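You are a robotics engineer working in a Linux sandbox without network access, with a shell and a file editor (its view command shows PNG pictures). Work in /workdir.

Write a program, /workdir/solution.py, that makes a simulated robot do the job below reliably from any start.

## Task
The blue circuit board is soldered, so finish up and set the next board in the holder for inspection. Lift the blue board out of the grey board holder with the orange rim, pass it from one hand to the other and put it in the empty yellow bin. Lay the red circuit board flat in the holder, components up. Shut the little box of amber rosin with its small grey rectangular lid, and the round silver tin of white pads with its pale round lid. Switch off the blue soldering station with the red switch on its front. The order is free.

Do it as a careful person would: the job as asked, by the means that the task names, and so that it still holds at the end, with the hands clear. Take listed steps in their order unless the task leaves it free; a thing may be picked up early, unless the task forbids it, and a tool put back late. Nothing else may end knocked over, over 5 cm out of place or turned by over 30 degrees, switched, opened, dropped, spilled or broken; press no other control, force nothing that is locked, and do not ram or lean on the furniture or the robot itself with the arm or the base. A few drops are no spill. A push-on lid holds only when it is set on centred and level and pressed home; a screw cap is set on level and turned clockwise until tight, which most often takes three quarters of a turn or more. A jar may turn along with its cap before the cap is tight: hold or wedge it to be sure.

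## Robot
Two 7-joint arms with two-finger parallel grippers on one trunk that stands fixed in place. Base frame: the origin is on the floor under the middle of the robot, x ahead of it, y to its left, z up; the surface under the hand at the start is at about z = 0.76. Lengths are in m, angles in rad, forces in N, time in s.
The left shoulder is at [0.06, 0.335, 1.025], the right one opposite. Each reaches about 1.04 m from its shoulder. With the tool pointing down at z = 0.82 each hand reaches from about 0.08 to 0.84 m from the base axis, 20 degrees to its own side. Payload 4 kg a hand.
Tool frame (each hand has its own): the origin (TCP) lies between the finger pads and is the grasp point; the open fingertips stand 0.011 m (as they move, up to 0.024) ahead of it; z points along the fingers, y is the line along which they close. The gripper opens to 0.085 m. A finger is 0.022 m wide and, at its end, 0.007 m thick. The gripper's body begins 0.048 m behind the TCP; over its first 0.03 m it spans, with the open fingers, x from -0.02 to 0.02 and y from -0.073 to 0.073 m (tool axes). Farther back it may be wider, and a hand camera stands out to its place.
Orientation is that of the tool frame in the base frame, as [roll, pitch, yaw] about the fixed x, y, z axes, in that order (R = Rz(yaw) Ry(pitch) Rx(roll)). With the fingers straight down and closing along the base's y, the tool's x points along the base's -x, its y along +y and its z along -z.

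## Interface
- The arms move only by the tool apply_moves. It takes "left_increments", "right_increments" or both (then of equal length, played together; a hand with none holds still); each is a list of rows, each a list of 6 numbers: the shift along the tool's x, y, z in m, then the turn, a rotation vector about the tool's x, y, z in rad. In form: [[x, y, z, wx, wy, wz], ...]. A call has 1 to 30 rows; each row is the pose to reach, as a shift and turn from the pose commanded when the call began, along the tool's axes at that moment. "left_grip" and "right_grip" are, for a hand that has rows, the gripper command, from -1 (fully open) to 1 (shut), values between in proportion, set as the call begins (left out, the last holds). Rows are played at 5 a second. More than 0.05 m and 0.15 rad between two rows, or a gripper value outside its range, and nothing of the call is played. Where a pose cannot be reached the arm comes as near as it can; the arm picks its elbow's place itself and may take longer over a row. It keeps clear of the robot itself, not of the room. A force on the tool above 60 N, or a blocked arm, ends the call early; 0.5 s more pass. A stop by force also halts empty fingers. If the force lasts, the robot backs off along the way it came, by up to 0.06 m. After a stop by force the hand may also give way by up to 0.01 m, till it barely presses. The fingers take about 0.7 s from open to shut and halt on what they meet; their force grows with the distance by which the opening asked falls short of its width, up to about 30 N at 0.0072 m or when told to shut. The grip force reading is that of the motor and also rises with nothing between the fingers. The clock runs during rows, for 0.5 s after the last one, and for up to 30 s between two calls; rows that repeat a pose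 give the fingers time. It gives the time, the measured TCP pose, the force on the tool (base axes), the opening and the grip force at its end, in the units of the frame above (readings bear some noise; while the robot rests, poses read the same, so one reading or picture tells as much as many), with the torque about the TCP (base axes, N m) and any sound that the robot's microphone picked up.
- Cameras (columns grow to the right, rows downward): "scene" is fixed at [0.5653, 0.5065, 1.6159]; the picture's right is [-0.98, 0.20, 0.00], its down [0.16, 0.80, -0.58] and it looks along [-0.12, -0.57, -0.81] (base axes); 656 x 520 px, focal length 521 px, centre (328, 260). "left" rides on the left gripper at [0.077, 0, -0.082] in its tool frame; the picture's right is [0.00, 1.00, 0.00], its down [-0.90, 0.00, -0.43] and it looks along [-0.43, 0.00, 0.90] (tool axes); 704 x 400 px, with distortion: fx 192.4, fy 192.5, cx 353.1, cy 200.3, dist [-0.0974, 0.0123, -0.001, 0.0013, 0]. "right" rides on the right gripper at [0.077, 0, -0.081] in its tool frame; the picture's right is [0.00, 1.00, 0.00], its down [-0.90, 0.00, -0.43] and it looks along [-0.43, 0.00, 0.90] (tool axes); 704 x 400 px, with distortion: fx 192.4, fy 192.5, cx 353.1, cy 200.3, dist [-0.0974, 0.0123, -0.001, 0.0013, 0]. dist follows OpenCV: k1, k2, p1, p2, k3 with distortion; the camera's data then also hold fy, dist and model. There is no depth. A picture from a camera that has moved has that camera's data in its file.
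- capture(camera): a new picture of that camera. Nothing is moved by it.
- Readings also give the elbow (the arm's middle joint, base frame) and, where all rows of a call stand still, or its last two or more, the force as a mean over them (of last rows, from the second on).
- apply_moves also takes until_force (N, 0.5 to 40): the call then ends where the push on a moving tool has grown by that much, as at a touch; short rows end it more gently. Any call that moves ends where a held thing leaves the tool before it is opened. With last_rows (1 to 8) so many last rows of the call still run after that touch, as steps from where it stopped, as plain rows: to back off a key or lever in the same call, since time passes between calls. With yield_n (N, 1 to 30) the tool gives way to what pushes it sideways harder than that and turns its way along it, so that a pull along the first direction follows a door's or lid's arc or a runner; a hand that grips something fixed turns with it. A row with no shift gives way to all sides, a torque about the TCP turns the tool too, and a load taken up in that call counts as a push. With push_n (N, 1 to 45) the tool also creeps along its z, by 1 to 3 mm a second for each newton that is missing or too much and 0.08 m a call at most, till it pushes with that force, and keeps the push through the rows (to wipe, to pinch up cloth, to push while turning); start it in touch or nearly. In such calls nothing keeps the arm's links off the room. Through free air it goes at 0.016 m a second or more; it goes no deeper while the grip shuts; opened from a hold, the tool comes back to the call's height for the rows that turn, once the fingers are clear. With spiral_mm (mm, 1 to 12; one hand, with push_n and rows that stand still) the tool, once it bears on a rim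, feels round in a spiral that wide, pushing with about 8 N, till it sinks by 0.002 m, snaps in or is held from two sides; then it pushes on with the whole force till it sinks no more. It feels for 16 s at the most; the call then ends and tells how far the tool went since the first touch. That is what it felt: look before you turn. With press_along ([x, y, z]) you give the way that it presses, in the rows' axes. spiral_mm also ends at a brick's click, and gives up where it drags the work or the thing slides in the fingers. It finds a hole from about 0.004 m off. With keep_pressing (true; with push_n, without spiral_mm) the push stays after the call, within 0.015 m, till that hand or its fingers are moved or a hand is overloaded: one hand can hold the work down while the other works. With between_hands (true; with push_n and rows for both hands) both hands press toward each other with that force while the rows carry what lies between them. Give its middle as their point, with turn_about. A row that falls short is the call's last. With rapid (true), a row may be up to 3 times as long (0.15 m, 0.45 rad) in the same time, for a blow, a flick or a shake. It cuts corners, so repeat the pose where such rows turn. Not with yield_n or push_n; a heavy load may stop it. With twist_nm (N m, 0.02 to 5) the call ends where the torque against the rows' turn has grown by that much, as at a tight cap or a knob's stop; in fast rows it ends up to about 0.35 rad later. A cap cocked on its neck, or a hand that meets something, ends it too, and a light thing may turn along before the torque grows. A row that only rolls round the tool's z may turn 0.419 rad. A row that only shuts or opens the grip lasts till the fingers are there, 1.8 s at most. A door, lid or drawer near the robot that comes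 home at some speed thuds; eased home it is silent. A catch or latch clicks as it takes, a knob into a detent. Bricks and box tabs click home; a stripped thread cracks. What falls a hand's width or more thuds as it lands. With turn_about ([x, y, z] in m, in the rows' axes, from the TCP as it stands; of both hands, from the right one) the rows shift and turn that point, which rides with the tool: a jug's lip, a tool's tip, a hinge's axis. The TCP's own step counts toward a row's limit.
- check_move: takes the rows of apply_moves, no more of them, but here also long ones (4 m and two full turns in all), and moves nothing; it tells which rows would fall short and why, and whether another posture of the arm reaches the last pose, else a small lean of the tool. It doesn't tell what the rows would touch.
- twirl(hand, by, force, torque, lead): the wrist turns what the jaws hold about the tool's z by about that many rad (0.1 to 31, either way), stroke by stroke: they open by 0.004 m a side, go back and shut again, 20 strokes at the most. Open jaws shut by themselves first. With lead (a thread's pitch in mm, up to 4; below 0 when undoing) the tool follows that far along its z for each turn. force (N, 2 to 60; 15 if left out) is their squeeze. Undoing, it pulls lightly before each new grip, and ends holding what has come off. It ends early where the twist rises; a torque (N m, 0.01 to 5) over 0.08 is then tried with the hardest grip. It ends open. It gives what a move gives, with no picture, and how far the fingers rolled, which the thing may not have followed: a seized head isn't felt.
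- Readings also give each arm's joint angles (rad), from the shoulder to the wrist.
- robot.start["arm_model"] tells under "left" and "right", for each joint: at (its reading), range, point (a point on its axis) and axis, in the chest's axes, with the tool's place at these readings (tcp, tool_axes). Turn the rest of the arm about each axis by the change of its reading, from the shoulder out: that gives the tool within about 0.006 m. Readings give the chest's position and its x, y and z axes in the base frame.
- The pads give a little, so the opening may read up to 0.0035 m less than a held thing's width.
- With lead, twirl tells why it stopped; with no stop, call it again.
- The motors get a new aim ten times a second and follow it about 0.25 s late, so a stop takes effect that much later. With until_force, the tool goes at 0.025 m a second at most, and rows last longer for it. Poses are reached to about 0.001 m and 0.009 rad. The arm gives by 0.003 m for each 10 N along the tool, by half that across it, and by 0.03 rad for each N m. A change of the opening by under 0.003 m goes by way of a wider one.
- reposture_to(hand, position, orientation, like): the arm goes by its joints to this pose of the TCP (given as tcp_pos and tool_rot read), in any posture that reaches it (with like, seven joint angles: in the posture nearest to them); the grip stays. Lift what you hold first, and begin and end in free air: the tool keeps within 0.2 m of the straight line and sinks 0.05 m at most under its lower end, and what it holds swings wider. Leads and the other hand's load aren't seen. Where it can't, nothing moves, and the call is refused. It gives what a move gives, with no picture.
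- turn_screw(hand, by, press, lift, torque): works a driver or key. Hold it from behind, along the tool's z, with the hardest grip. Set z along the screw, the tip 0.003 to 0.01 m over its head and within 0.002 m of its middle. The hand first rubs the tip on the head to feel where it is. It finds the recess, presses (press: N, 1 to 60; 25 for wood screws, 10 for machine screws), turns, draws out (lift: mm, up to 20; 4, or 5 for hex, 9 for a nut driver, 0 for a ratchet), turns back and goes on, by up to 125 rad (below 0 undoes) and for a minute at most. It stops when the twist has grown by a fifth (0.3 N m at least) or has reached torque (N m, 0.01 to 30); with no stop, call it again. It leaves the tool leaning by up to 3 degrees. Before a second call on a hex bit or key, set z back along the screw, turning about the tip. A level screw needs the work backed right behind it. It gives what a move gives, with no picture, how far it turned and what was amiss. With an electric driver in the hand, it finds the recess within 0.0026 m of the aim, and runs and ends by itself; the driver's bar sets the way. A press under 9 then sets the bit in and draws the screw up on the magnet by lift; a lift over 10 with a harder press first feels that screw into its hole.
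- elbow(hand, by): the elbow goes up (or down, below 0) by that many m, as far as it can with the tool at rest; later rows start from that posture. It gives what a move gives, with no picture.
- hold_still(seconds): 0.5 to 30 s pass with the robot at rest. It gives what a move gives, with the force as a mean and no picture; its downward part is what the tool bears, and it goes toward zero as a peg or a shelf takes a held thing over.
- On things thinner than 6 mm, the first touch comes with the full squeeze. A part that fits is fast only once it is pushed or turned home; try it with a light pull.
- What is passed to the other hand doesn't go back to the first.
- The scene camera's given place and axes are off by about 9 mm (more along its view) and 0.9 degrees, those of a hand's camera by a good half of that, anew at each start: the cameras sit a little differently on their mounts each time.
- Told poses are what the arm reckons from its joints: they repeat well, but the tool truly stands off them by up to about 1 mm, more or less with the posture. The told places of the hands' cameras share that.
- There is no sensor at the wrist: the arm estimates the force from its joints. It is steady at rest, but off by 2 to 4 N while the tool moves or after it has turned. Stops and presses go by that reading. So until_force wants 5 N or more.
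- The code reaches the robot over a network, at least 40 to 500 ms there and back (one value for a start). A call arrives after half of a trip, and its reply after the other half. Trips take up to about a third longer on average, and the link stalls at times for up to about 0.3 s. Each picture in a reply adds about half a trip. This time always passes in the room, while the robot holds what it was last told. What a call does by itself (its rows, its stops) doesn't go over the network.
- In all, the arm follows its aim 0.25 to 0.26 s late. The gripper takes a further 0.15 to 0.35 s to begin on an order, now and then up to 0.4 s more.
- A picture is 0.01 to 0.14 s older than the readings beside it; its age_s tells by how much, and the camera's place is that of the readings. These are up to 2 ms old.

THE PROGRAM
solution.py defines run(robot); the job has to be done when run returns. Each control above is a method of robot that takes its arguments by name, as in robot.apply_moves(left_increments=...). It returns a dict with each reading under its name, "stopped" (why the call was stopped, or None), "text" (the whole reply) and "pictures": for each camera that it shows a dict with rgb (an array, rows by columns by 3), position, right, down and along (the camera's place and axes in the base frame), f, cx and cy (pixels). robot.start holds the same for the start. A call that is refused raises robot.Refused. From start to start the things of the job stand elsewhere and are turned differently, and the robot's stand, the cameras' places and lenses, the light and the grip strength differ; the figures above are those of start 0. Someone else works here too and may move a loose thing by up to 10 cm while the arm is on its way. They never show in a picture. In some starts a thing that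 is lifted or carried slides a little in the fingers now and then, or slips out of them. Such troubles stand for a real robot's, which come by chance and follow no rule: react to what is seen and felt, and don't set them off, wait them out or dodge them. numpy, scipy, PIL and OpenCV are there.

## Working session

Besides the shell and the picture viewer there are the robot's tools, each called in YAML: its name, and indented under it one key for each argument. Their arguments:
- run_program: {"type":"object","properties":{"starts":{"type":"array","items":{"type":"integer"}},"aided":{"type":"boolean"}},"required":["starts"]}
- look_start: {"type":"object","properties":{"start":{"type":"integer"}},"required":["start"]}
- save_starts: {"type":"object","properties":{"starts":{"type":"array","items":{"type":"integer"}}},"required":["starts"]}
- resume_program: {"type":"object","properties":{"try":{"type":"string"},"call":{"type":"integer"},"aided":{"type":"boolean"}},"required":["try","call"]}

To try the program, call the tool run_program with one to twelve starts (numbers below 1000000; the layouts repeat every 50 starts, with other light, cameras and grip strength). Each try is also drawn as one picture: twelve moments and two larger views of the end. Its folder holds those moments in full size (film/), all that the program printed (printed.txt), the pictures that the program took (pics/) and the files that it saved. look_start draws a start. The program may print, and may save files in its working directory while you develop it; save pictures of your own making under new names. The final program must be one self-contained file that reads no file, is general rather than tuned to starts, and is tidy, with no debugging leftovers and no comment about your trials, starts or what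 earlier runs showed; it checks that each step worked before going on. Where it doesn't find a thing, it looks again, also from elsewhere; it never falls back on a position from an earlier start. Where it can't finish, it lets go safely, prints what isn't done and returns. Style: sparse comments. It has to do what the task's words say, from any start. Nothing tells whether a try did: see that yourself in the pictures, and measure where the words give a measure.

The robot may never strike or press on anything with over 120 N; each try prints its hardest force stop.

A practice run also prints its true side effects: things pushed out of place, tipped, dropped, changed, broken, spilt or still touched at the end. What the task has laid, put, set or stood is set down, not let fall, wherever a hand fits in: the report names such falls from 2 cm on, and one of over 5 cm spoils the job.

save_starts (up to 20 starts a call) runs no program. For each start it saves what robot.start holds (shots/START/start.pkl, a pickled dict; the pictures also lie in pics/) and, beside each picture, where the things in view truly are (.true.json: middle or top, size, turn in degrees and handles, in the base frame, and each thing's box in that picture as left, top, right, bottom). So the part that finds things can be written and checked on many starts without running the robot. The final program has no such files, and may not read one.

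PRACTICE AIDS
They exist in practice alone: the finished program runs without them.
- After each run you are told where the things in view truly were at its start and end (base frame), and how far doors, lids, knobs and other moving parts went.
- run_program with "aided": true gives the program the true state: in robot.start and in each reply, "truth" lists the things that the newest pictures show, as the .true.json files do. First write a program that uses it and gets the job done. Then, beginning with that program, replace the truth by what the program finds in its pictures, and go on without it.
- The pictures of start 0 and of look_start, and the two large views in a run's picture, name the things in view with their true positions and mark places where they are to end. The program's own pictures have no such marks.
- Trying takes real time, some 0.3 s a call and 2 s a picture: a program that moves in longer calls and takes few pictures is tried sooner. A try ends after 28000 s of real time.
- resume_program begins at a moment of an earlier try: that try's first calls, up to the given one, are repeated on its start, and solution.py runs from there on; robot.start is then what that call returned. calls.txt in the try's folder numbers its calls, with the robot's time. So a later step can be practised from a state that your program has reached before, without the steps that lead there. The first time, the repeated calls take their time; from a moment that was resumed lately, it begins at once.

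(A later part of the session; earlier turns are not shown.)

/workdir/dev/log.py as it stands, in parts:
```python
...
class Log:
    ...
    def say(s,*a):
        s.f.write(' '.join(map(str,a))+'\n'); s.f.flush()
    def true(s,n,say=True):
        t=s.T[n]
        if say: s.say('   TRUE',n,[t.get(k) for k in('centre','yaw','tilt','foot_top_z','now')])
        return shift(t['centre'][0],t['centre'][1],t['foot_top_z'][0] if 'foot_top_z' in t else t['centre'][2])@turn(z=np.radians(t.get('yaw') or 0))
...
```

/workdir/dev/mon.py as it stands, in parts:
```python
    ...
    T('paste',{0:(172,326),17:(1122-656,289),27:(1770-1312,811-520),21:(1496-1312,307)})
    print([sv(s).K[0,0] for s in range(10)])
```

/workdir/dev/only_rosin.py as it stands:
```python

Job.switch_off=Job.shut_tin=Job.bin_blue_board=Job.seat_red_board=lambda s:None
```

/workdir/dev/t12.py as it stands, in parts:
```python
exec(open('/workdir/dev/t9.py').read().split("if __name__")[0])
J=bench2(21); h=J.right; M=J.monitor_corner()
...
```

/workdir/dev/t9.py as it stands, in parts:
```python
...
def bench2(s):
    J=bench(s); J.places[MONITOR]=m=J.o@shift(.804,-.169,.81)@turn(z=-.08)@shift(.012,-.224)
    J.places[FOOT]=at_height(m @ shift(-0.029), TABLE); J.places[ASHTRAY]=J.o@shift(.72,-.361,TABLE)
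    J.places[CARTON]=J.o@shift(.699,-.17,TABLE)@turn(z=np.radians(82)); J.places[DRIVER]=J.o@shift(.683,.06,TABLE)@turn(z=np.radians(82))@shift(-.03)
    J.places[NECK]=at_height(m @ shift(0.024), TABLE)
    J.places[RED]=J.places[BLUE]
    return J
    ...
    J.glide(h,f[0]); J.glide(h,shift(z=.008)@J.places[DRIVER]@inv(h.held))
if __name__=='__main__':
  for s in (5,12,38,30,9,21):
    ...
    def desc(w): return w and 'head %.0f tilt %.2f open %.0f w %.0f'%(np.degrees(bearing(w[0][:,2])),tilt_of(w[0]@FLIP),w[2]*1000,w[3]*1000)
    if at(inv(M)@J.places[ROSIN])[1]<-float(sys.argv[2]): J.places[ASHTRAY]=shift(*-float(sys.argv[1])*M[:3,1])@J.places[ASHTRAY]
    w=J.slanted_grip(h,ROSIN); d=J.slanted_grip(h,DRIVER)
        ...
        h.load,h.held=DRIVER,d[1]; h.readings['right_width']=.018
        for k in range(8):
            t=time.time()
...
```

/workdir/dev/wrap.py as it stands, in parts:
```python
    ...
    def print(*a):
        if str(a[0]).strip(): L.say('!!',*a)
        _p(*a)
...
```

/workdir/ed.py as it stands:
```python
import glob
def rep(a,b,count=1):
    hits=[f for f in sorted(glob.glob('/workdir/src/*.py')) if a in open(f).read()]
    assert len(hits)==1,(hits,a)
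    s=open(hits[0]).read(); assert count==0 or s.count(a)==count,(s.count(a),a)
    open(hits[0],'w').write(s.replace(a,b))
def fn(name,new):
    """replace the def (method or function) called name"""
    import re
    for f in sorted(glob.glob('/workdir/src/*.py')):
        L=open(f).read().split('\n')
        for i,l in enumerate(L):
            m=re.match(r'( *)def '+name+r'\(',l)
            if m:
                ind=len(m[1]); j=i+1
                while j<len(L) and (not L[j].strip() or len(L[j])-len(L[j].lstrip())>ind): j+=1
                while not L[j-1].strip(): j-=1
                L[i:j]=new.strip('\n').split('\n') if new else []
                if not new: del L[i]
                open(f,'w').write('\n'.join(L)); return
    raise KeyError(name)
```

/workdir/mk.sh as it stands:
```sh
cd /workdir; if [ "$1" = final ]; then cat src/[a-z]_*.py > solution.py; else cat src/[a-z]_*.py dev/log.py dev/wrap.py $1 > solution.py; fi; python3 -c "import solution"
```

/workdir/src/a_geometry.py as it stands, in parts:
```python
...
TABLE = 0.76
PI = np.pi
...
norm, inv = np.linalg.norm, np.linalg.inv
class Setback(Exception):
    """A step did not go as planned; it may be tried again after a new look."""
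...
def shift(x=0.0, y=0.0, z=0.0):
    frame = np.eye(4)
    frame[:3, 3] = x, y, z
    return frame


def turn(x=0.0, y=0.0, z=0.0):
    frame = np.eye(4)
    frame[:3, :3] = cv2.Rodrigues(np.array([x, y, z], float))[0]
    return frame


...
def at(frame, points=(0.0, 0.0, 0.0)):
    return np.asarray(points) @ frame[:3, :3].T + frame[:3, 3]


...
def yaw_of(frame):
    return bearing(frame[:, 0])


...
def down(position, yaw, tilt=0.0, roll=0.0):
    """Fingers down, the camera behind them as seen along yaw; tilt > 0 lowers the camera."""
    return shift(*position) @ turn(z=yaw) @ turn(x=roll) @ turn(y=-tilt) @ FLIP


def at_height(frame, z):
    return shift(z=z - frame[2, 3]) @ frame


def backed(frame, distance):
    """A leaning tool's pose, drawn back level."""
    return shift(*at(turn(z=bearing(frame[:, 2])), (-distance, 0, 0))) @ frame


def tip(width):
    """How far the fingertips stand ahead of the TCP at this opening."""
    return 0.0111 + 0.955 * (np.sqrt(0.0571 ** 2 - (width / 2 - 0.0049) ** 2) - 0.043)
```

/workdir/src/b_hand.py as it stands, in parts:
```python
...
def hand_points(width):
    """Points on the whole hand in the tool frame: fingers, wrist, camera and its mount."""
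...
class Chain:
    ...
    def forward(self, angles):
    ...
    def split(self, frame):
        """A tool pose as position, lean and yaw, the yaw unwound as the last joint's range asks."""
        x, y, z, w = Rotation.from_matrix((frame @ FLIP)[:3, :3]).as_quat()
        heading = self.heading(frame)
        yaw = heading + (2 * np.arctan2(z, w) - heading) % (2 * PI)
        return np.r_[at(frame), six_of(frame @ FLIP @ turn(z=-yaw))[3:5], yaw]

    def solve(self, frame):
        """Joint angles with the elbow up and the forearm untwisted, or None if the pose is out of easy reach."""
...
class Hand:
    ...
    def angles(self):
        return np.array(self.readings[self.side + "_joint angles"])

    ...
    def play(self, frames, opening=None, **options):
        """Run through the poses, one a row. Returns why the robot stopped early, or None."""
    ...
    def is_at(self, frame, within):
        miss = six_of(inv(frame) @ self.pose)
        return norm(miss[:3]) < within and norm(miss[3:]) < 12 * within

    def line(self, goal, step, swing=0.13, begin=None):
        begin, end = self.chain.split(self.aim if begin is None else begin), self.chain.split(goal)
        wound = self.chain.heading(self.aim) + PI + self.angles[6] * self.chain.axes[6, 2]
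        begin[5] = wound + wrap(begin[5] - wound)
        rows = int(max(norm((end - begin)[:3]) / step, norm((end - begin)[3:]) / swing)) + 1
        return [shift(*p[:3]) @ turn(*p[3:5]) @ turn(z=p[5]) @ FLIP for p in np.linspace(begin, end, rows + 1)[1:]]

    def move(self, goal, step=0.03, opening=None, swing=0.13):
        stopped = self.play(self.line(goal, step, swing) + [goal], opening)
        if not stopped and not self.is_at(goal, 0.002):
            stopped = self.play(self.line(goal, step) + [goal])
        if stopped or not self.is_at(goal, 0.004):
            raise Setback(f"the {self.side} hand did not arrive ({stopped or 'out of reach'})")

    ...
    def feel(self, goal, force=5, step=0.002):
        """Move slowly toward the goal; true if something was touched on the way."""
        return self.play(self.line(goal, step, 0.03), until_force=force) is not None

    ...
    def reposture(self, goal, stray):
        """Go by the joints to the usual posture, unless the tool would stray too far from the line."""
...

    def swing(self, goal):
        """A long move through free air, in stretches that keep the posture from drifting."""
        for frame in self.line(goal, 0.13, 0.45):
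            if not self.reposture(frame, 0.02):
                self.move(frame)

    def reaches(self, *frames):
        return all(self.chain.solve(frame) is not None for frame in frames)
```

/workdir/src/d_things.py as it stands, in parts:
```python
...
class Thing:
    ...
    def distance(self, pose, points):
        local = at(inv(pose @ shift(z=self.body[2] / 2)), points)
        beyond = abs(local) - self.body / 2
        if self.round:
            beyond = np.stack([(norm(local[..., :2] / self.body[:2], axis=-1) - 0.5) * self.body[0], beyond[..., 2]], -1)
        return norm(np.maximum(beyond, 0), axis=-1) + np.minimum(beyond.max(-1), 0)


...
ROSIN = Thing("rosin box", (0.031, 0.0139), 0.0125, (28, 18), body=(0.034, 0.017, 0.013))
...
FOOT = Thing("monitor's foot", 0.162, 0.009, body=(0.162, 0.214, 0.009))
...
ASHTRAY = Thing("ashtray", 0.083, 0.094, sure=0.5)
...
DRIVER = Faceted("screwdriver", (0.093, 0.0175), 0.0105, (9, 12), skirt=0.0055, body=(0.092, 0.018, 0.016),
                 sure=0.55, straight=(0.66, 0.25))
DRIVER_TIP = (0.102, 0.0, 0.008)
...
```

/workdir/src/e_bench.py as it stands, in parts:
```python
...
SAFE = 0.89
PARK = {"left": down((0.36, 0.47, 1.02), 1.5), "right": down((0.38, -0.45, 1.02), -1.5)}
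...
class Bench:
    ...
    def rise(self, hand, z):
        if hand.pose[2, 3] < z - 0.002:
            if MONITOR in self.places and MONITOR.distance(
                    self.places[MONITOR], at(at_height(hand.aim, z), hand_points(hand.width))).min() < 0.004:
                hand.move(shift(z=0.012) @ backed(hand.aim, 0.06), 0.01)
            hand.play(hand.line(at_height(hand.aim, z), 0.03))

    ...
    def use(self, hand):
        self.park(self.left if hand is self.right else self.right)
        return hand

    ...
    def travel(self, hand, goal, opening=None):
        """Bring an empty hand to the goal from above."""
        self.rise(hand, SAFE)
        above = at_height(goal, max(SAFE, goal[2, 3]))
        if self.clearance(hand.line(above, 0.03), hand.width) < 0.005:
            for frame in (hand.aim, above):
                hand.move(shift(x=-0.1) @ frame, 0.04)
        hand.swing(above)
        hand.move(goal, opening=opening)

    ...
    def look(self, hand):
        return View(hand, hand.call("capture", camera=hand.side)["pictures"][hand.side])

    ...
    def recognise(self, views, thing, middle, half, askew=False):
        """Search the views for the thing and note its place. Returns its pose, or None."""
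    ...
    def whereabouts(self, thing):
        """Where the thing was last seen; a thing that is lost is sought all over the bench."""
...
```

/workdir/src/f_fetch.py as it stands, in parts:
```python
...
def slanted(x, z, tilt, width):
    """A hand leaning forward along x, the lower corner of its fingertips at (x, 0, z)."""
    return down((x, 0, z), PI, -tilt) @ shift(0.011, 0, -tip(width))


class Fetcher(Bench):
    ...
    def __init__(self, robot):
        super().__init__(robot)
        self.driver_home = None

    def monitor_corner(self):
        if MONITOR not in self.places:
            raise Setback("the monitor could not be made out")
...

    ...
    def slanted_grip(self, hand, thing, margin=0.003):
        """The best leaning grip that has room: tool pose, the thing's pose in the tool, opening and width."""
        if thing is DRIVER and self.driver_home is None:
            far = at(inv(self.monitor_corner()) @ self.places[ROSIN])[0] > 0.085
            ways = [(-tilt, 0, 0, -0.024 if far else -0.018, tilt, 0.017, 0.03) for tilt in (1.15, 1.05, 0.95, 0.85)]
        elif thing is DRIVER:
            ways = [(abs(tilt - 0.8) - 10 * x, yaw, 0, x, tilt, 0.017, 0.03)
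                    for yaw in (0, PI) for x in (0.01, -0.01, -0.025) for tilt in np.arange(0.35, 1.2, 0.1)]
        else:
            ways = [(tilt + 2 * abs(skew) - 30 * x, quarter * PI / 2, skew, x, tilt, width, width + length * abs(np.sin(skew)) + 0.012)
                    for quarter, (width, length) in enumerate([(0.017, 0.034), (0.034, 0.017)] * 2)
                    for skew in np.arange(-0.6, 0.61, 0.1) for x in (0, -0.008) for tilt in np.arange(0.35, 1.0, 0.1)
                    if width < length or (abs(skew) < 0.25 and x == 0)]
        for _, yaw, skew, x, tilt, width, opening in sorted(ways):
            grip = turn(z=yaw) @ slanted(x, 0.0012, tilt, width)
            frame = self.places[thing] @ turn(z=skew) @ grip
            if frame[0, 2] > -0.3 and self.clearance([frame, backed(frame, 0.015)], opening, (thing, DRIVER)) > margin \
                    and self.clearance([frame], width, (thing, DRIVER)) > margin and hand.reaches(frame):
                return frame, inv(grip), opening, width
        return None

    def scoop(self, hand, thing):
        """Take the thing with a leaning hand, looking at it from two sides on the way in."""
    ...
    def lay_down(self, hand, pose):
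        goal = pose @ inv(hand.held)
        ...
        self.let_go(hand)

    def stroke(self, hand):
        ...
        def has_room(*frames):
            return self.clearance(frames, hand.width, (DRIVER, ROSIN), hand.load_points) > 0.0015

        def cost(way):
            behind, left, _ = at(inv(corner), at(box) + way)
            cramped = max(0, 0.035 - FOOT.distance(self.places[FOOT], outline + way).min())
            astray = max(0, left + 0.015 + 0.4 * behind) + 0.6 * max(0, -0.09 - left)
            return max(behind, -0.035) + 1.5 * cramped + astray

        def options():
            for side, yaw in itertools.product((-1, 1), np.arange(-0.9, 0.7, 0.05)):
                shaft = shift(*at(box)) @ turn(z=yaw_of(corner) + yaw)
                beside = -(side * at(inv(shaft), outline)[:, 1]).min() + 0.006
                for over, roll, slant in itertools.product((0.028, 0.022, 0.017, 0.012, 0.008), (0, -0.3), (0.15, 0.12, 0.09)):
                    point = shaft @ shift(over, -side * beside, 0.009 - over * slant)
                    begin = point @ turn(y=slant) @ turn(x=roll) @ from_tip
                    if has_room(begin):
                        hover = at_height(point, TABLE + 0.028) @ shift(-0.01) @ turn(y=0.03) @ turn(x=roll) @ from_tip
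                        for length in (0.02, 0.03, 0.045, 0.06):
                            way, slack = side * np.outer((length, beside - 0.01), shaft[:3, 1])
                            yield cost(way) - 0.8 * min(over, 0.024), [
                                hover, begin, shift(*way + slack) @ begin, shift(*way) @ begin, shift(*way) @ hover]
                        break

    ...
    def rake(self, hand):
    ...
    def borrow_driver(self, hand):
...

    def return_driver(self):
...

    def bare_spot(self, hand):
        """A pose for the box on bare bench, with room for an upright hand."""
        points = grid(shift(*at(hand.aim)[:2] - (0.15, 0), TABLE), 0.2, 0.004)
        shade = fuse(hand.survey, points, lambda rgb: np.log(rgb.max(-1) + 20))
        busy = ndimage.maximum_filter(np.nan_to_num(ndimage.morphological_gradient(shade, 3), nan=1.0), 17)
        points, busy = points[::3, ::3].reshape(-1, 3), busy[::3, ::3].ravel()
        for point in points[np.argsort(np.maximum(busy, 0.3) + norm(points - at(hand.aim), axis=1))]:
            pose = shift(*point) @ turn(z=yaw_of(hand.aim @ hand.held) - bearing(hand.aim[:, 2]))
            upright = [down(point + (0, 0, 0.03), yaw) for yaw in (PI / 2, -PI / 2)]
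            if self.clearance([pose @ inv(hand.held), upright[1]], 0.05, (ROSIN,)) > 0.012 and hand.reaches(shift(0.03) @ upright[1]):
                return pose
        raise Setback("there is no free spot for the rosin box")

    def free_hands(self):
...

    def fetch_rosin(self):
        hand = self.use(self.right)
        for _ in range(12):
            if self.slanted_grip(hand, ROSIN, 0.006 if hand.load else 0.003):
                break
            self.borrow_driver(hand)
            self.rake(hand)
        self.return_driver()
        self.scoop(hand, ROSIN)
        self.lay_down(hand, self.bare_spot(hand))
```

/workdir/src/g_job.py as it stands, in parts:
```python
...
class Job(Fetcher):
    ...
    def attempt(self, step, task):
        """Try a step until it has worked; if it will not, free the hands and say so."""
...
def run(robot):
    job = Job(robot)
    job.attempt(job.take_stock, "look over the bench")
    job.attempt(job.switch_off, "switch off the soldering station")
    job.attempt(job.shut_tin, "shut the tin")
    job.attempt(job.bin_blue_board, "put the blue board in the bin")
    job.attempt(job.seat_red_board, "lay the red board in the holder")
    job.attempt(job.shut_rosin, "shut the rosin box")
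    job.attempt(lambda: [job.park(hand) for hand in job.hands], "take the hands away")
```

```bash
cd /workdir && grep -v "PIC\|swing" runs/023*/log.txt | sed -e "s/'handles.*'now'//" | cut -c1-170
```

```text
Traceback (most recent call last):
  File "solution.py", line 1410, in run
    try: _run(L)
         ~~~~^^^
  File "solution.py", line 1429, in _run
    push(1,-.4); push(1,-.4); mon()
    ~~~~^^^^^^^
  File "solution.py", line 1423, in push
    f=mon(); piv=f@shift(0,-end*.03)
  File "solution.py", line 1420, in mon
    robot.capture(camera='scene'); robot.capture(camera='right'); robot.true('cup ashtray'); robot.true('rosin box'); robot.say(robot.T['monitor panel'])
                                                                  ~~~~~~~~~~^^^^^^^^^^^^^^^
  File "solution.py", line 1358, in true
    t=s.T[n]
      ~~~^^^
KeyError: 'cup ashtray'

   TRUE blue power board [[0.53, 0.12, 0.779], -90.0, 0, [0.774, 0.785], None]
   TRUE salvaged circuit board [[0.399, -0.013, 0.765], 70.0, 0, [0.76, 0.771], None]
   TRUE yellow parts bin [[0.279, 0.343, 0.79], 59.0, 0, [0.76, 0.82], None]
   TRUE alcohol pad tin [[0.265, -0.023, 0.771], 54.0, 0, [0.76, 0.783], None]
   TRUE rosin box [[0.84, -0.307, 0.766], -26.0, 0, [0.76, 0.773], None]
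   TRUE soldering station switch [[0.693, 0.134, 0.803], None, None, None, 12.0]
   TRUE cross screwdriver [[0.633, 0.11, 0.768], 82.0, 0, [0.76, 0.776], None]
```

```bash
cd /workdir && cat > dev/x2.py <<'E'

def _run(robot):
    J=Job(robot); h=J.right
    def mon():
        for y in (-.12,-.22):
            J.travel(h,down((.58,y,.89),PI-.4,-.9)); robot.capture(camera='right')
        for n in('cup ashtray','rosin box','data cable plug'):
            if n in robot.T: robot.true(n)
        robot.say(robot.T.get('monitor panel'))
        return robot.true('monitor')@turn(z=PI/2)
    def push(end,angle):
        f=mon(); piv=f@shift(0,-end*.03)
        def pose(a,gap=0):
            m=piv@turn(z=a)@inv(piv)@f
            return down(at(m,(.017-gap,end*.205,.068)),PI+.6*yaw_of(m),-1.15)@shift(-.011,0,-tip(0))
        J.travel(h,pose(0,.06),0); h.move(pose(0,.005),.008)
        for k in range(3): h.play([pose(a) for a in np.linspace(0,angle,60)[20*k:20*k+20]])
        h.move(pose(angle,.09),.01); J.rise(h,SAFE); robot.capture(camera='right')
    push(1,-.4); push(1,-.4); robot.capture(camera='scene')
    push(-1,.8); mon()
    for n,t in robot.T.items():
        if t.get('foot_top_z',[0,0])[1]>.795 and t['centre'][1]<-.2: robot.say(t)
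E
sh mk.sh dev/x2.py
```

```text
(no output)
```

resume_program:
  try: "020_start21"
  call: 103
  aided: true

```text
start 21: the program ran to its end; ended at 353 s after 67 calls; force stops 0; side effects: monitor was pushed out of place; picture: runs/024_start21/film.png
truly, at the start (base frame, m): blue power board middle [0.53, 0.12, 0.779], turned -90.0 degrees; yellow parts bin middle [0.279, 0.343, 0.79], turned 59.0 degrees; salvaged circuit board middle [0.399, -0.013, 0.765], turned 70.0 degrees; board holder bed top [0.53, 0.12, 0.774], turned -90.0 degrees; rosin box middle [0.84, -0.307, 0.766], turned -26.0 degrees; alcohol pad tin middle [0.265, -0.023, 0.771], turned 54.0 degrees; soldering station switch middle [0.693, 0.134, 0.803], turned to 12.0 degrees (shut -12.0, open 12.0); soldering iron middle [0.656, 0.29, 0.803], turned -90.0 degrees; rechargeable cell middle [0.528, 0.331, 0.767], turned -113.0 degrees; iron cord middle [0.57, 0.245, 0.771]; rechargeable cell middle [0.516, 0.364, 0.767], turned -82.0 degrees; card reader middle [0.476, -0.14, 0.764], turned 77.0 degrees; drive caddy middle [0.416, -0.244, 0.785], turned -96.0 degrees; laptop fan wheel middle [0.299, -0.204, 0.785], turned to 0.0 degrees (shut 0.0, open 360.0); board holder middle [0.53, 0.12, 0.77], turned -90.0 degrees; brass wool middle [0.64, 0.363, 0.779], slid to -0.0 (shut 0.0, open 0.011)
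truly, at the end (base frame, m): blue power board middle [0.53, 0.12, 0.779], turned -90.0 degrees; yellow parts bin middle [0.279, 0.343, 0.79], turned 59.0 degrees; salvaged circuit board middle [0.399, -0.013, 0.765], turned 70.0 degrees; board holder bed top [0.53, 0.12, 0.774], turned -90.0 degrees; alcohol pad tin middle [0.265, -0.023, 0.771], turned 54.0 degrees; soldering station switch middle [0.693, 0.134, 0.803], turned to 12.0 degrees (shut -12.0, open 12.0); rosin box lid middle [0.54, -0.23, 0.762], turned -90.0 degrees; screw carton lid middle [0.649, -0.12, 0.777], turned -98.0 degrees; data cable plug middle [0.616, -0.325, 0.763], turned 87.0 degrees; small screw carton middle [0.649, -0.12, 0.768], turned -98.0 degrees; card reader middle [0.476, -0.14, 0.764], turned 77.0 degrees; ashtray collar middle [0.723, -0.345, 0.847], turned -101.0 degrees; drive caddy middle [0.416, -0.244, 0.785], turned -96.0 degrees; cup ashtray middle [0.723, -0.345, 0.805], turned -101.0 degrees; solder reel middle [0.4, 0.513, 0.793], turned -90.0 degrees; cut data cable middle [0.628, -0.445, 0.763]
truly, parts that move: soldering station switch turns from -12 (shut) to 12 (open) degrees: 12 at the start, 12 to 12 on the way, 12 at the end; laptop fan wheel turns from 0 (shut) to 360 (open) degrees: 0 at the start, 0 to 0 on the way, 0 at the end; brass wool slides from 0 (shut) to 11 (open) mm: -0 at the start, -0 to -0 on the way, -0 at the end; iron heat dial turns from -120 (shut) to 120 (open) degrees: -120 at the start, -120 to -120 on the way, -120 at the end; caddy screw turns from 0 (shut) to 720 (open) degrees: 0 at the start, 0 to 0 on the way, 0 at the end; monitor panel turns from 0 (shut) to 15 (open) degrees: -0 at the start, -0 to -0 on the way, -0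 at the end; monitor power button slides from 0 (shut) to 2 (open) mm: -0 at the start, -0 to -0 on the way, -0 at the end; mouse menu button slides from 0 (shut) to 1 (open) mm: -0 at the start, -0 to -0 on the way, -0 at the end
```

```bash
cd /workdir && grep -v "swing\|rise\|travel" runs/024*/log.txt | sed -e "s/'handles.*'now'//" | cut -c1-150 | head -70
```

```text
5 PIC right mon<push<_run
8 PIC right mon<push<_run
   TRUE cup ashtray [[0.67, -0.311, 0.805], -102.0, 0, [0.77, 0.84], None]
   TRUE rosin box [[0.84, -0.307, 0.766], -26.0, 0, [0.76, 0.773], None]
   TRUE data cable plug [[0.616, -0.325, 0.763], 87.0, 0, [0.76, 0.766], None]
{'name': 'monitor panel', 'centre': [0.746, -0.343, 0.95], : -0.0, 'shut_open': [0.0, 15.0]}
   TRUE monitor [[0.719, -0.34, 0.855], -95.0, 0, [0.76, 0.95], None]
12 243s r move<push<_run 721.8 -135.5 827.4 | 3.14 -1.15 -0.05 F 1.9 0.3 0.6 w 0.0 q 1.1 1.3 1.0 1.9 -0.1 -0.6 -1.1
13 248s r push<_run 753.4 -136.7 828.7 | -3.14 -1.15 -0.13 F -6.5 2.9 1.6 w 0.0 q 1.1 1.3 1.0 1.8 -0.1 -0.4 -1.1
14 252s r push<_run 789.1 -151.7 827.6 | 3.14 -1.15 -0.21 F -2.2 2.6 0.9 w 0.0 q 1.1 1.3 1.0 1.6 -0.2 -0.2 -1.1
15 257s r push<_run 816.3 -162.1 827.5 | -3.13 -1.15 -0.30 F -1.6 3.5 2.2 w 0.0 q 1.0 1.4 1.1 1.5 -0.2 -0.1 -1.1
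16 260s r move<push<_run 737.9 -122.7 827.1 | -3.13 -1.15 -0.30 F 1.7 0.2 0.2 w 0.0 q 1.2 1.4 1.1 1.7 -0.3 -0.1 -1.1
17 261s r move<push<_run 736.1 -120.1 828.4 | 3.12 -1.15 -0.28 F 0.2 -1.1 -0.4 w 0.0 q 1.2 1.4 1.1 1.7 -0.3 -0.1 -1.1
19 PIC right push<_run<_run_module_as_main
23 PIC right mon<push<_run
26 PIC right mon<push<_run
   TRUE cup ashtray [[0.703, -0.283, 0.805], -126.0, 0, [0.77, 0.84], None]
   TRUE rosin box [[0.843, -0.308, 0.766], -23.0, 0, [0.76, 0.773], None]
   TRUE data cable plug [[0.616, -0.325, 0.763], 87.0, 0, [0.76, 0.766], None]
{'name': 'monitor panel', 'centre': [0.761, -0.344, 0.95], : -0.0, 'shut_open': [0.0, 15.0]}
   TRUE monitor [[0.737, -0.33, 0.855], -119.0, 0, [0.76, 0.95], None]
30 279s r move<push<_run 821.1 -149.0 827.8 | -3.14 -1.15 -0.30 F 1.3 -0.4 1.1 w 0.0 q 1.0 1.4 1.1 1.4 -0.1 -0.0 -1.2
31 284s r push<_run 849.8 -163.3 828.0 | 3.14 -1.15 -0.37 F -1.5 2.9 0.9 w 0.0 q 1.0 1.4 1.1 1.3 -0.1 0.1 -1.2
32 288s r push<_run 874.1 -187.2 828.0 | -3.14 -1.15 -0.47 F -1.9 3.8 0.4 w 0.0 q 0.9 1.5 1.1 1.1 -0.1 0.3 -1.3
33 293s r push<_run 895.0 -210.8 828.4 | -3.12 -1.15 -0.56 F -1.1 3.0 0.4 w 0.0 q 0.8 1.5 1.2 1.0 -0.1 0.4 -1.3
34 296s r move<push<_run 840.2 -144.6 827.2 | -3.13 -1.15 -0.56 F 2.0 -0.1 0.4 w 0.0 q 1.0 1.5 1.2 1.1 -0.1 0.5 -1.4
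35 297s r move<push<_run 839.9 -139.2 828.8 | 3.13 -1.15 -0.54 F 1.3 0.3 -0.1 w 0.0 q 1.0 1.5 1.2 1.1 -0.1 0.5 -1.4
37 PIC right push<_run<_run_module_as_main
38 PIC scene _run<_run_module_as_main
43 PIC right mon<push<_run
46 PIC right mon<push<_run
   TRUE cup ashtray [[0.747, -0.277, 0.805], -148.0, 0, [0.77, 0.84], None]
   TRUE rosin box [[0.874, -0.318, 0.766], -4.0, 0, [0.76, 0.773], None]
   TRUE data cable plug [[0.616, -0.325, 0.763], 87.0, 0, [0.76, 0.766], None]
{'name': 'monitor panel', 'centre': [0.777, -0.354, 0.95], : -0.0, 'shut_open': [0.0, 15.0]}
   TRUE monitor [[0.76, -0.332, 0.855], -141.0, 0, [0.76, 0.95], None]
50 318s r move<push<_run 585.2 -456.9 827.6 | -3.14 -1.15 -0.54 F 1.2 -0.3 2.8 w 0.0 q 0.8 1.3 1.1 2.4 -0.1 -1.0 -1.2
51 322s r push<_run 632.0 -502.8 828.0 | 3.14 -1.15 -0.38 F -2.7 3.8 2.3 w 0.0 q 0.5 1.4 1.1 2.3 0.1 -1.2 -1.2
52 327s r push<_run 688.4 -534.4 828.0 | 3.13 -1.15 -0.21 F -4.2 0.8 3.3 w 0.0 q 0.4 1.4 1.1 2.1 0.3 -1.3 -1.2
53 332s r push<_run 752.1 -548.3 828.2 | -3.14 -1.15 -0.06 F -3.6 -1.5 -1.2 w 0.0 q 0.2 1.4 1.2 1.8 0.4 -1.3 -1.2
54 335s r move<push<_run 664.5 -538.0 828.0 | -3.14 -1.15 -0.06 F 1.6 -0.4 0.4 w 0.0 q 0.2 1.4 1.2 2.1 0.4 -1.6 -1.1
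55 336s r move<push<_run 662.9 -539.2 827.4 | -3.14 -1.16 -0.06 F 1.3 -1.0 0.1 w 0.0 q 0.2 1.4 1.2 2.1 0.4 -1.6 -1.1
57 PIC right push<_run<_run_module_as_main
64 PIC right mon<_run<_run_module_as_main
67 PIC right mon<_run<_run_module_as_main
   TRUE cup ashtray [[0.723, -0.345, 0.805], -101.0, 0, [0.77, 0.84], None]
   TRUE rosin box [[0.874, -0.318, 0.766], -4.0, 0, [0.76, 0.773], None]
   TRUE data cable plug [[0.616, -0.325, 0.763], 87.0, 0, [0.76, 0.766], None]
{'name': 'monitor panel', 'centre': [0.801, -0.375, 0.95], : -0.0, 'shut_open': [0.0, 15.0]}
   TRUE monitor [[0.773, -0.373, 0.855], -93.0, 0, [0.76, 0.95], None]
{'name': 'ashtray collar', 'centre': [0.723, -0.345, 0.847], 'size': [0.083, 0.083, 0.013], 'yaw': -101.0, 'tilt': 0, 'foot_top_z': [0.84, 0.854]}
{'name': 'cup ashtray', 'centre': [0.723, -0.345, 0.805], 'size': [0.075, 0.073, 0.07], 'yaw': -101.0, 'tilt': 0, 'foot_top_z': [0.77, 0.84]}
{'name': 'monitor', 'centre': [0.773, -0.373, 0.855], 'size': [0.214, 0.162, 0.19], 'yaw': -93.0, 'tilt': 0, 'foot_top_z': [0.76, 0.95]}
{'name': 'monitor plug', 'centre': [1.012, -0.37, 0.845], 'size': [0.036, 0.04, 0.043], 'yaw': -90.0, 'tilt': 90, 'foot_top_z': [0.825, 0.865]}
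   TRUE blue power board [[0.53, 0.12, 0.779], -90.0, 0, [0.774, 0.785], None]
   TRUE salvaged circuit board [[0.399, -0.013, 0.765], 70.0, 0, [0.76, 0.771], None]
   TRUE board holder [[0.53, 0.12, 0.77], -90.0, 0, [0.76, 0.78], None]
   TRUE yellow parts bin [[0.279, 0.343, 0.79], 59.0, 0, [0.76, 0.82], None]
   TRUE alcohol pad tin [[0.265, -0.023, 0.771], 54.0, 0, [0.76, 0.783], None]
   TRUE rosin box [[0.874, -0.318, 0.766], -4.0, 0, [0.76, 0.773], None]
   TRUE rosin box lid [[0.54, -0.23, 0.762], -90.0, 0, [0.76, 0.764], None]
   TRUE soldering station switch [[0.693, 0.134, 0.803], None, None, None, 12.0]
   TRUE cross screwdriver [[0.633, 0.11, 0.768], 82.0, 0, [0.76, 0.776], None]
```

```bash
cd /workdir && cat > /tmp/e1.py <<'E'
import sys; sys.path.insert(0,'/workdir')
from ed import *
rep('''                for over, roll, slant in itertools.product((0.028, 0.022, 0.017, 0.012, 0.008), (0, -0.3), (0.15, 0.12, 0.09)):
                    point = shaft @ shift(over, -side * beside, 0.009 - over * slant)
                    begin = point @ turn(y=slant) @ turn(x=roll) @ from_tip''','''                for over, (height, slant) in itertools.product(
                        (0.028, 0.023, 0.019, 0.015, 0.01), ((0.0085, 0.15), (0.009, 0.11), (0.0105, 0.125), (0.0105, 0.08))):
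                    point = shaft @ shift(over, -side * beside, height - over * slant)
                    begin = point @ turn(y=slant) @ from_tip''')
rep("hover = at_height(point, TABLE + 0.028) @ shift(-0.01) @ turn(y=0.03) @ turn(x=roll) @ from_tip","hover = at_height(point, TABLE + 0.022) @ shift(-0.02) @ turn(y=slant - 0.09) @ from_tip")
rep("0.8 * min(over, 0.024)","1.5 * min(over, 0.024)")
rep("hand.load_points) > 0.0015","hand.load_points) > 0.001")
rep("-0.024 if far","-0.027 if far")
rep("max(0, 0.035 - FOOT","max(0, 0.028 - FOOT")
s=open('/workdir/dev/t9.py').read()
s=s.replace("J.places[ASHTRAY]=shift(*-float(sys.argv[1])*M[:3,1])@J.places[ASHTRAY]","J.places[ASHTRAY]=M@shift(-.058,-.198-float(sys.argv[1]))").replace("range(8)","range(10)")
open('/workdir/dev/t9.py','w').write(s)
E
python3 /tmp/e1.py; python3 dev/t9.py .08 .1 > /tmp/o1 &  python3 dev/t9.py .06 .13 > /tmp/o2; wait; cat /tmp/o1; sed -n '/^30/,$p' /tmp/o2
```

```text
5 [ 0.073 -0.065] None | driver True 0.4s
    yaw -37 over 28 slant 0.15 -> [ 0.055 -0.089] tip [ 0.083 -0.098] None 6.5s
    yaw -6 over 28 slant 0.15 -> [ 0.057 -0.069] tip [ 0.084 -0.082] None 5.4s
    yaw -40 over 28 slant 0.15 -> [ 0.044 -0.085] tip [ 0.072 -0.095] None 6.2s
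    yaw -3 over 28 slant 0.15 -> [ 0.045 -0.065] tip [ 0.073 -0.076] None 5.8s
    yaw -40 over 28 slant 0.15 -> [ 0.032 -0.08 ] tip [ 0.06 -0.09] None 6.5s
    yaw 3 over 28 slant 0.11 -> [ 0.03  -0.035] tip [ 0.059 -0.044] None 5.6s
    yaw -37 over 28 slant 0.15 -> [ 0.012 -0.059] tip [ 0.04  -0.068] None 6.9s
    yaw 14 over 23 slant 0.11 -> [ 0.005 -0.03 ] tip [ 0.029 -0.034] head 10 tilt 0.85 open 29 w 17 5.3s
12 [ 0.065 -0.059] None | driver True 0.2s
    yaw -49 over 28 slant 0.15 -> [ 0.031 -0.089] tip [ 0.057 -0.103] None 6.0s
    yaw 0 over 28 slant 0.15 -> [ 0.031 -0.059] tip [ 0.059 -0.069] None 5.8s
    yaw -52 over 28 slant 0.15 -> [-0.004 -0.087] tip [ 0.021 -0.102] head -28 tilt 0.85 open 45 w 17 7.3s
38 [ 0.071 -0.023] None | driver True 0.6s
    yaw -34 over 28 slant 0.15 -> [ 0.037 -0.073] tip [ 0.066 -0.08 ] None 6.6s
    yaw -43 over 28 slant 0.15 -> [ 0.023 -0.088] tip [ 0.051 -0.099] None 7.8s
    yaw 3 over 28 slant 0.15 -> [ 0.021 -0.043] tip [ 0.05  -0.051] None 6.1s
    yaw -40 over 28 slant 0.15 -> [ 0.008 -0.058] tip [ 0.036 -0.068] head -10 tilt 0.85 open 48 w 17 7.2s
30 [ 0.105 -0.116] None | driver True 2.4s
    yaw 9 over 23 slant 0.15 -> [ 0.096 -0.057] tip [ 0.121 -0.063] None 6.7s
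    yaw -32 over 28 slant 0.15 -> [ 0.073 -0.095] tip [ 0.102 -0.101] None 5.6s
    yaw 17 over 23 slant 0.12 -> [ 0.055 -0.038] tip [ 0.08 -0.04] None 5.5s
    yaw -37 over 28 slant 0.15 -> [ 0.028 -0.073] tip [ 0.056 -0.082] None 5.2s
    yaw 20 over 23 slant 0.12 -> [ 0.007 -0.017] tip [ 0.032 -0.019] head 4 tilt 0.85 open 36 w 17 4.9s
9 [ 0.107 -0.173] None | driver True 2.3s
    yaw -11 over 10 slant 0.15 -> [ 0.119 -0.114] tip [ 0.127 -0.126] None 5.9s
    yaw 6 over 23 slant 0.11 -> [ 0.114 -0.069] tip [ 0.138 -0.077] None 6.5s
    yaw -11 over 23 slant 0.11 -> [ 0.11  -0.089] tip [ 0.135 -0.084] None 6.2s
    yaw 9 over 28 slant 0.11 -> [ 0.106 -0.059] tip [ 0.135 -0.065] None 5.5s
    yaw -34 over 28 slant 0.11 -> [ 0.072 -0.109] tip [ 0.101 -0.116] None 5.4s
    yaw -9 over 28 slant 0.15 -> [ 0.075 -0.089] tip [ 0.101 -0.103] None 4.8s
    yaw 20 over 28 slant 0.15 -> [ 0.055 -0.033] tip [ 0.084 -0.033] None 4.4s
    yaw -46 over 28 slant 0.15 -> [ 0.011 -0.075] tip [ 0.038 -0.088] None 5.3s
    yaw 17 over 28 slant 0.15 -> [-0.002 -0.032] tip [ 0.028 -0.033] head 13 tilt 0.95 open 29 w 17 4.9s
21 [ 0.101 -0.183] None | driver True 0.7s
    yaw -11 over 10 slant 0.15 -> [ 0.113 -0.124] tip [ 0.12  -0.136] None 6.0s
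    yaw 6 over 28 slant 0.11 -> [ 0.107 -0.064] tip [ 0.136 -0.071] None 5.9s
    yaw -34 over 23 slant 0.11 -> [ 0.081 -0.101] tip [ 0.106 -0.106] None 5.2s
    yaw 14 over 23 slant 0.12 -> [ 0.066 -0.043] tip [ 0.091 -0.047] None 4.7s
    yaw -46 over 28 slant 0.15 -> [ 0.023 -0.085] tip [ 0.05  -0.098] None 5.0s
    yaw 26 over 10 slant 0.15 -> [-0.003 -0.031] tip [ 0.011 -0.035] head 21 tilt 0.85 open 29 w 17 4.5s
30 [ 0.105 -0.116] None | driver True 2.4s
    yaw -14 over 23 slant 0.11 -> [ 0.1   -0.135] tip [ 0.125 -0.131] None 7.6s
    yaw -20 over 23 slant 0.11 -> [ 0.107 -0.117] tip [ 0.126 -0.134] None 6.2s
    yaw -14 over 23 slant 0.11 -> [ 0.102 -0.136] tip [ 0.127 -0.132] None 5.8s
    yaw -20 over 19 slant 0.11 -> [ 0.096 -0.155] tip [ 0.117 -0.152] None 6.2s
    yaw -26 over 10 slant 0.15 -> [ 0.109 -0.128] tip [ 0.113 -0.141] None 6.9s
    yaw -17 over 19 slant 0.11 -> [ 0.103 -0.147] tip [ 0.124 -0.143] None 6.6s
    yaw -23 over 15 slant 0.11 -> [ 0.11  -0.128] tip [ 0.12  -0.143] None 8.2s
    yaw -17 over 15 slant 0.11 -> [ 0.105 -0.147] tip [ 0.122 -0.142] None 6.8s
    yaw -23 over 15 slant 0.11 -> [ 0.112 -0.129] tip [ 0.122 -0.144] None 6.7s
    yaw -17 over 15 slant 0.11 -> [ 0.118 -0.11 ] tip [ 0.13  -0.124] None 6.6s
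9 [ 0.107 -0.173] None | driver True 1.9s
    yaw -14 over 10 slant 0.15 -> [ 0.118 -0.129] tip [ 0.125 -0.142] None 6.2s
    yaw 0 over 28 slant 0.11 -> [ 0.118 -0.084] tip [ 0.146 -0.094] None 6.2s
    yaw 3 over 28 slant 0.08 -> [ 0.117 -0.064] tip [ 0.146 -0.073] None 6.3s
    yaw -34 over 19 slant 0.08 -> [ 0.083 -0.114] tip [ 0.105 -0.116] None 5.3s
    yaw 3 over 23 slant 0.12 -> [ 0.08  -0.054] tip [ 0.104 -0.063] None 5.0s
    yaw -46 over 28 slant 0.15 -> [ 0.048 -0.085] tip [ 0.075 -0.098] None 5.3s
    yaw 9 over 23 slant 0.12 -> [ 0.041 -0.041] tip [ 0.065 -0.047] None 4.0s
    yaw -49 over 28 slant 0.15 -> [-0.004 -0.08 ] tip [ 0.022 -0.095] head -30 tilt 0.85 open 42 w 17 5.3s
21 [ 0.101 -0.183] None | driver True 0.8s
    yaw -14 over 10 slant 0.15 -> [ 0.116 -0.124] tip [ 0.123 -0.137] None 5.5s
    yaw 0 over 28 slant 0.11 -> [ 0.116 -0.079] tip [ 0.144 -0.089] None 5.6s
    yaw 9 over 23 slant 0.11 -> [ 0.113 -0.06 ] tip [ 0.137 -0.066] None 5.1s
    yaw -29 over 23 slant 0.11 -> [ 0.084 -0.112] tip [ 0.109 -0.115] None 4.0s
    yaw 6 over 23 slant 0.12 -> [ 0.078 -0.053] tip [ 0.102 -0.06 ] None 3.6s
    yaw -46 over 28 slant 0.15 -> [ 0.046 -0.084] tip [ 0.072 -0.097] None 4.9s
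    yaw 9 over 23 slant 0.12 -> [ 0.039 -0.039] tip [ 0.063 -0.046] None 5.7s
    yaw -49 over 28 slant 0.15 -> [ 0.005 -0.069] tip [ 0.031 -0.084] head -19 tilt 0.85 open 48 w 17 6.9s
```

```bash
cd /workdir && cat > /tmp/e1.py <<'E'
import sys; sys.path.insert(0,'/workdir')
from ed import *
rep("astray = max(0, left + 0.015 + 0.4 * behind) + 0.6 * max(0, -0.09 - left)","astray = 1.5 * max(0, left + 0.01 + 0.4 * behind) + 0.6 * max(0, -0.09 - left) - 0.3 * left")
E
python3 /tmp/e1.py; cat > dev/t12.py <<'E'
exec(open('/workdir/dev/t9.py').read().split("if __name__")[0])
for s in (9,21):
  J=bench2(s); h=J.right; M=J.monitor_corner(); J.places[ASHTRAY]=M@shift(-.058,-.278); box=J.places[ROSIN]; print(s,np.degrees(yaw_of(box)+.08))
  held=inv(slanted(-.027,.0012,1.15,.017)); S=np.vstack([hand_points(.018),at(held,DRIVER.hull)]); ft=inv(held@shift(*DRIVER_TIP))
  def why(f):
    P=at(f,S); d,t=min(((t.distance(p,P).min(),t) for t,p in J.places.items() if t not in(DRIVER,ROSIN)),key=lambda x:x[0])
    return '%.1f '%(d*1000)+t.name[-4:]+str((S[t.distance(J.places[t],P).argmin()]*1000).round().astype(int).tolist()).replace(' ','')
  for yaw in (-.3,-.2):
    shaft=shift(*at(box))@turn(z=yaw-.08); beside=-at(inv(shaft)@box,ROSIN.hull)[:,1].min()+.006
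    for over,(height,slant) in itertools.product((.019,),((.0085,.15),(.0105,.125),(.0105,.14))):
        point=shaft@shift(over,-beside,height-over*slant); b=point@turn(y=slant)@ft; hv=at_height(point,TABLE+.022)@shift(-.02)@turn(y=slant-.09)@ft
        e=shift(*shaft[:3,1]*(.03+beside-.01))@b
        print(yaw,'%.0f'%(beside*1000),height,slant,'|',why(hv),'|',why(b),'|',why(e))
E
python3 dev/t12.py
```

```text
9 -92.41633763895341
-0.3 24 0.0085 0.15 | 9.5 foot[11,4,77] | -0.3 foot[11,4,77] | -2.7 itor[12,-27,-4]
-0.3 24 0.0105 0.125 | 7.7 foot[11,4,77] | 0.4 foot[11,4,77] | -1.7 itor[12,-27,-4]
-0.3 24 0.0105 0.14 | 8.8 foot[11,4,77] | 1.2 foot[11,4,77] | -3.5 itor[12,-27,-4]
-0.2 24 0.0085 0.15 | 6.3 neck[18,9,74] | -0.3 foot[11,4,77] | 2.4 itor[12,-27,-4]
-0.2 24 0.0105 0.125 | 6.4 neck[18,9,74] | 0.4 foot[11,4,77] | 3.3 itor[11,-22,4]
-0.2 24 0.0105 0.14 | 6.3 neck[18,9,74] | 1.2 foot[11,4,77] | 1.6 itor[11,-9,4]
21 -21.416337638953408
-0.3 15 0.0085 0.15 | 9.5 foot[11,4,77] | -0.3 foot[11,4,77] | 1.2 itor[12,-27,-4]
-0.3 15 0.0105 0.125 | 7.7 foot[11,4,77] | 0.4 foot[11,4,77] | 2.2 itor[12,-27,-4]
-0.3 15 0.0105 0.14 | 8.8 foot[11,4,77] | 1.2 foot[11,4,77] | 1.6 itor[12,-27,-4]
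-0.2 16 0.0085 0.15 | 4.6 neck[18,9,74] | -0.3 foot[11,4,77] | 1.5 foot[6,4,66]
-0.2 16 0.0105 0.125 | 4.6 neck[18,9,74] | 0.4 foot[11,4,77] | 1.9 foot[6,4,66]
-0.2 16 0.0105 0.14 | 4.6 neck[18,9,74] | 0.5 neck[18,9,74] | 2.8 foot[6,4,66]
```

```bash
cd /workdir && cat > /tmp/e1.py <<'E'
import sys; sys.path.insert(0,'/workdir')
from ed import *
rep("(0.0105, 0.125), (0.0105, 0.08)","(0.0105, 0.135), (0.0105, 0.08)")
rep("hand.load_points) > 0.001\n","hand.load_points) > 0.0005\n")
rep("        self.driver_home = None\n\n    def monitor_corner","        self.driver_home = self.ashtray_home = None\n\n    def monitor_corner")
rep("    def bare_spot(self",'''    def move_ashtray(self, hand, spot):
        """Lift the ashtray a little and set it down on another spot of the monitor's foot."""
        grip = turn(z=yaw_of(self.monitor_corner())) @ slanted(0.003, 0.024, 1.15, 0.075)
        self.travel(hand, backed(shift(*at(self.whereabouts(ASHTRAY))) @ grip, 0.07), 0.085)
        if self.recognise([self.look(hand)], ASHTRAY, at(self.places[ASHTRAY])[:2], 0.05) is None:
            raise Setback("the ashtray is no longer where it was")
        frame = shift(*at(self.places[ASHTRAY])) @ grip
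        hand.move(backed(frame, 0.05))
        if hand.feel(frame, step=0.004) or hand.grip(0.05) < 0.058:
            hand.move(backed(hand.aim, 0.06), 0.005, 0.085)
            raise Setback("the fingers missed the ashtray")
        hand.play([shift(*p) @ shift(z=0.004) @ grip for p in np.linspace(at(self.places[ASHTRAY]), spot, 16)[[0, 0, *range(16)]]])
        hand.feel(shift(*spot) @ grip, step=0.001)
        self.places[ASHTRAY] = shift(*spot)
        hand.grip(0.085)
        hand.move(backed(hand.aim, 0.07), 0.008)
        pose = self.recognise([self.look(hand)], ASHTRAY, spot[:2], 0.09)
        if pose is None or norm(at(pose) - spot) > 0.01:
            raise Setback("the ashtray is not where it was set down")

    def bare_spot(self''')
fn('fetch_rosin','''
    def tidy_up(self):
        self.free_hands()
        if self.ashtray_home is not None:
            self.move_ashtray(self.use(self.right), self.ashtray_home)
            self.ashtray_home = None

    def fetch_rosin(self):
        hand = self.use(self.right)
        for _ in range(14):
            if self.slanted_grip(hand, ROSIN, 0.006 if hand.load else 0.003):
                break
            corner = self.monitor_corner()
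            aside = at(corner, (-0.058, -0.278, 0))
            if not hand.load and at(inv(corner) @ self.places[ROSIN])[1] < -0.1 and norm(at(self.whereabouts(ASHTRAY)) - aside) > 0.015:
                self.ashtray_home = at(self.places[ASHTRAY]) if self.ashtray_home is None else self.ashtray_home
                self.move_ashtray(hand, aside)
            self.borrow_driver(hand)
            self.rake(hand)
        self.return_driver()
        self.scoop(hand, ROSIN)
        self.lay_down(hand, self.bare_spot(hand))
''')
rep('''    job.attempt(lambda: [job.park''','''    job.attempt(job.tidy_up, "put borrowed things back")
    job.attempt(lambda: [job.park''')
fn('swing','''
    def swing(self, goal, stray=0.02):
        """A long move through free air, in stretches that keep the posture from drifting."""
        for frame in self.line(goal, 0.13, 0.45):
            if not self.reposture(frame, stray):
                self.move(frame)
''')
fn('park','''
    def untwist(self, hand):
        """Low work lets the forearm twist; set that right well clear of everything."""
        if abs(hand.angles[4]) > 1.0 and not hand.load:
            self.rise(hand, SAFE)
            hand.move(shift(*np.r_[0.5, hand.chain.shoulder[1] / 2, 1.02] - at(hand.aim)) @ hand.aim)
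            hand.swing(PARK[hand.side], 0.17)

    def park(self, hand):
        self.untwist(hand)
        if not hand.is_at(PARK[hand.side], 0.01):
            self.rise(hand, 0.96)
            hand.swing(PARK[hand.side])
        if abs(hand.angles[[2, 4]]).max() > 0.5:
            hand.reposture(PARK[hand.side], 0.2)
''')
rep('''from above."""
        self.rise(hand, SAFE)''','''from above."""
        self.untwist(hand)
        self.rise(hand, SAFE)''')
E
python3 /tmp/e1.py; cat > dev/t12.py <<'E'
exec(open('/workdir/dev/t9.py').read().split("if __name__")[0])
J=bench2(12); h=J.right
for q in ([-0.1,1.0,-0.4,1.5,1.8,-0.8,-0.8],[.5,1,.5,1.6,1.3,-1.3,-.6],[.8,1.1,.3,1.6,-1.7,-.9,.8]):
    q=np.array(q); h.readings['right_joint angles']=q; h.aim=f=h.chain.forward(q)[0]
    for g in [f]+h.line(PARK['right'],.13,.45):
        a=h.chain.solve(g); print(None if a is None else (a.round(1).tolist(),norm(at(h.chain.forward((a+q)/2)[0]-(g+f)/2)).round(2)))
    print()
E
python3 dev/t12.py
```

```text
([-0.4, 1.4, -1.2, 1.5, 0.0, 0.4, 1.4], np.float64(0.13))
([-0.6, 1.1, -1.1, 1.7, 0.0, 0.5, 1.3], np.float64(0.16))
([-0.7, 0.8, -1.1, 1.7, 0.0, 0.7, 1.4], np.float64(0.2))
([-0.9, 0.5, -1.0, 1.8, 0.0, 0.9, 1.5], np.float64(0.24))
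([-0.9, 0.3, -0.8, 1.8, 0.0, 1.1, 1.7], np.float64(0.28))
([-0.4, 0.1, 0.0, 1.8, 0.0, 1.2, 2.0], np.float64(0.3))

([-0.4, 1.3, -1.1, 1.6, 0.0, 0.3, 1.6], np.float64(0.17))
([-0.5, 1.0, -1.1, 1.7, 0.0, 0.4, 1.5], np.float64(0.19))
([-0.7, 0.8, -1.0, 1.8, 0.0, 0.6, 1.4], np.float64(0.22))
([-0.8, 0.5, -1.0, 1.8, 0.0, 0.9, 1.5], np.float64(0.27))
([-0.9, 0.3, -0.8, 1.8, 0.0, 1.1, 1.7], np.float64(0.31))
([-0.4, 0.1, 0.0, 1.8, 0.0, 1.2, 2.0], np.float64(0.35))

([1.2, 1.5, 1.2, 1.6, 0.0, 0.3, -1.3], np.float64(0.14))
([1.2, 1.2, 1.1, 1.9, 0.0, 0.2, -0.7], np.float64(0.13))
([1.1, 0.8, 1.1, 2.0, 0.0, 0.2, -0.1], np.float64(0.14))
([1.0, 0.5, 1.0, 2.1, 0.0, 0.4, 0.4], np.float64(0.16))
([0.9, 0.3, 1.0, 2.0, 0.0, 0.6, 1.0], np.float64(0.18))
([0.5, 0.1, 0.7, 2.0, 0.0, 0.9, 1.5], np.float64(0.2))
([-0.4, 0.1, 0.0, 1.8, 0.0, 1.2, 2.0], np.float64(0.21))
```

```bash
cd /workdir && cat > /tmp/e1.py <<'E'
import sys; sys.path.insert(0,'/workdir')
from ed import *
fn('swing','''
    def swing(self, goal):
        """A long move through free air, in stretches that keep the posture from drifting."""
        for frame in self.line(goal, 0.13, 0.45):
            if not self.reposture(frame, 0.02):
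                self.move(frame)
''')
rep("np.r_[0.5, hand.chain.shoulder[1] / 2, 1.02]","np.r_[0.48, hand.chain.shoulder[1] / 3, 1.02]")
rep("hand.swing(PARK[hand.side], 0.17)","hand.reposture(hand.aim, 0.22)")
E
python3 /tmp/e1.py; sh mk.sh dev/only_rosin.py
```

```text
(no output)
```

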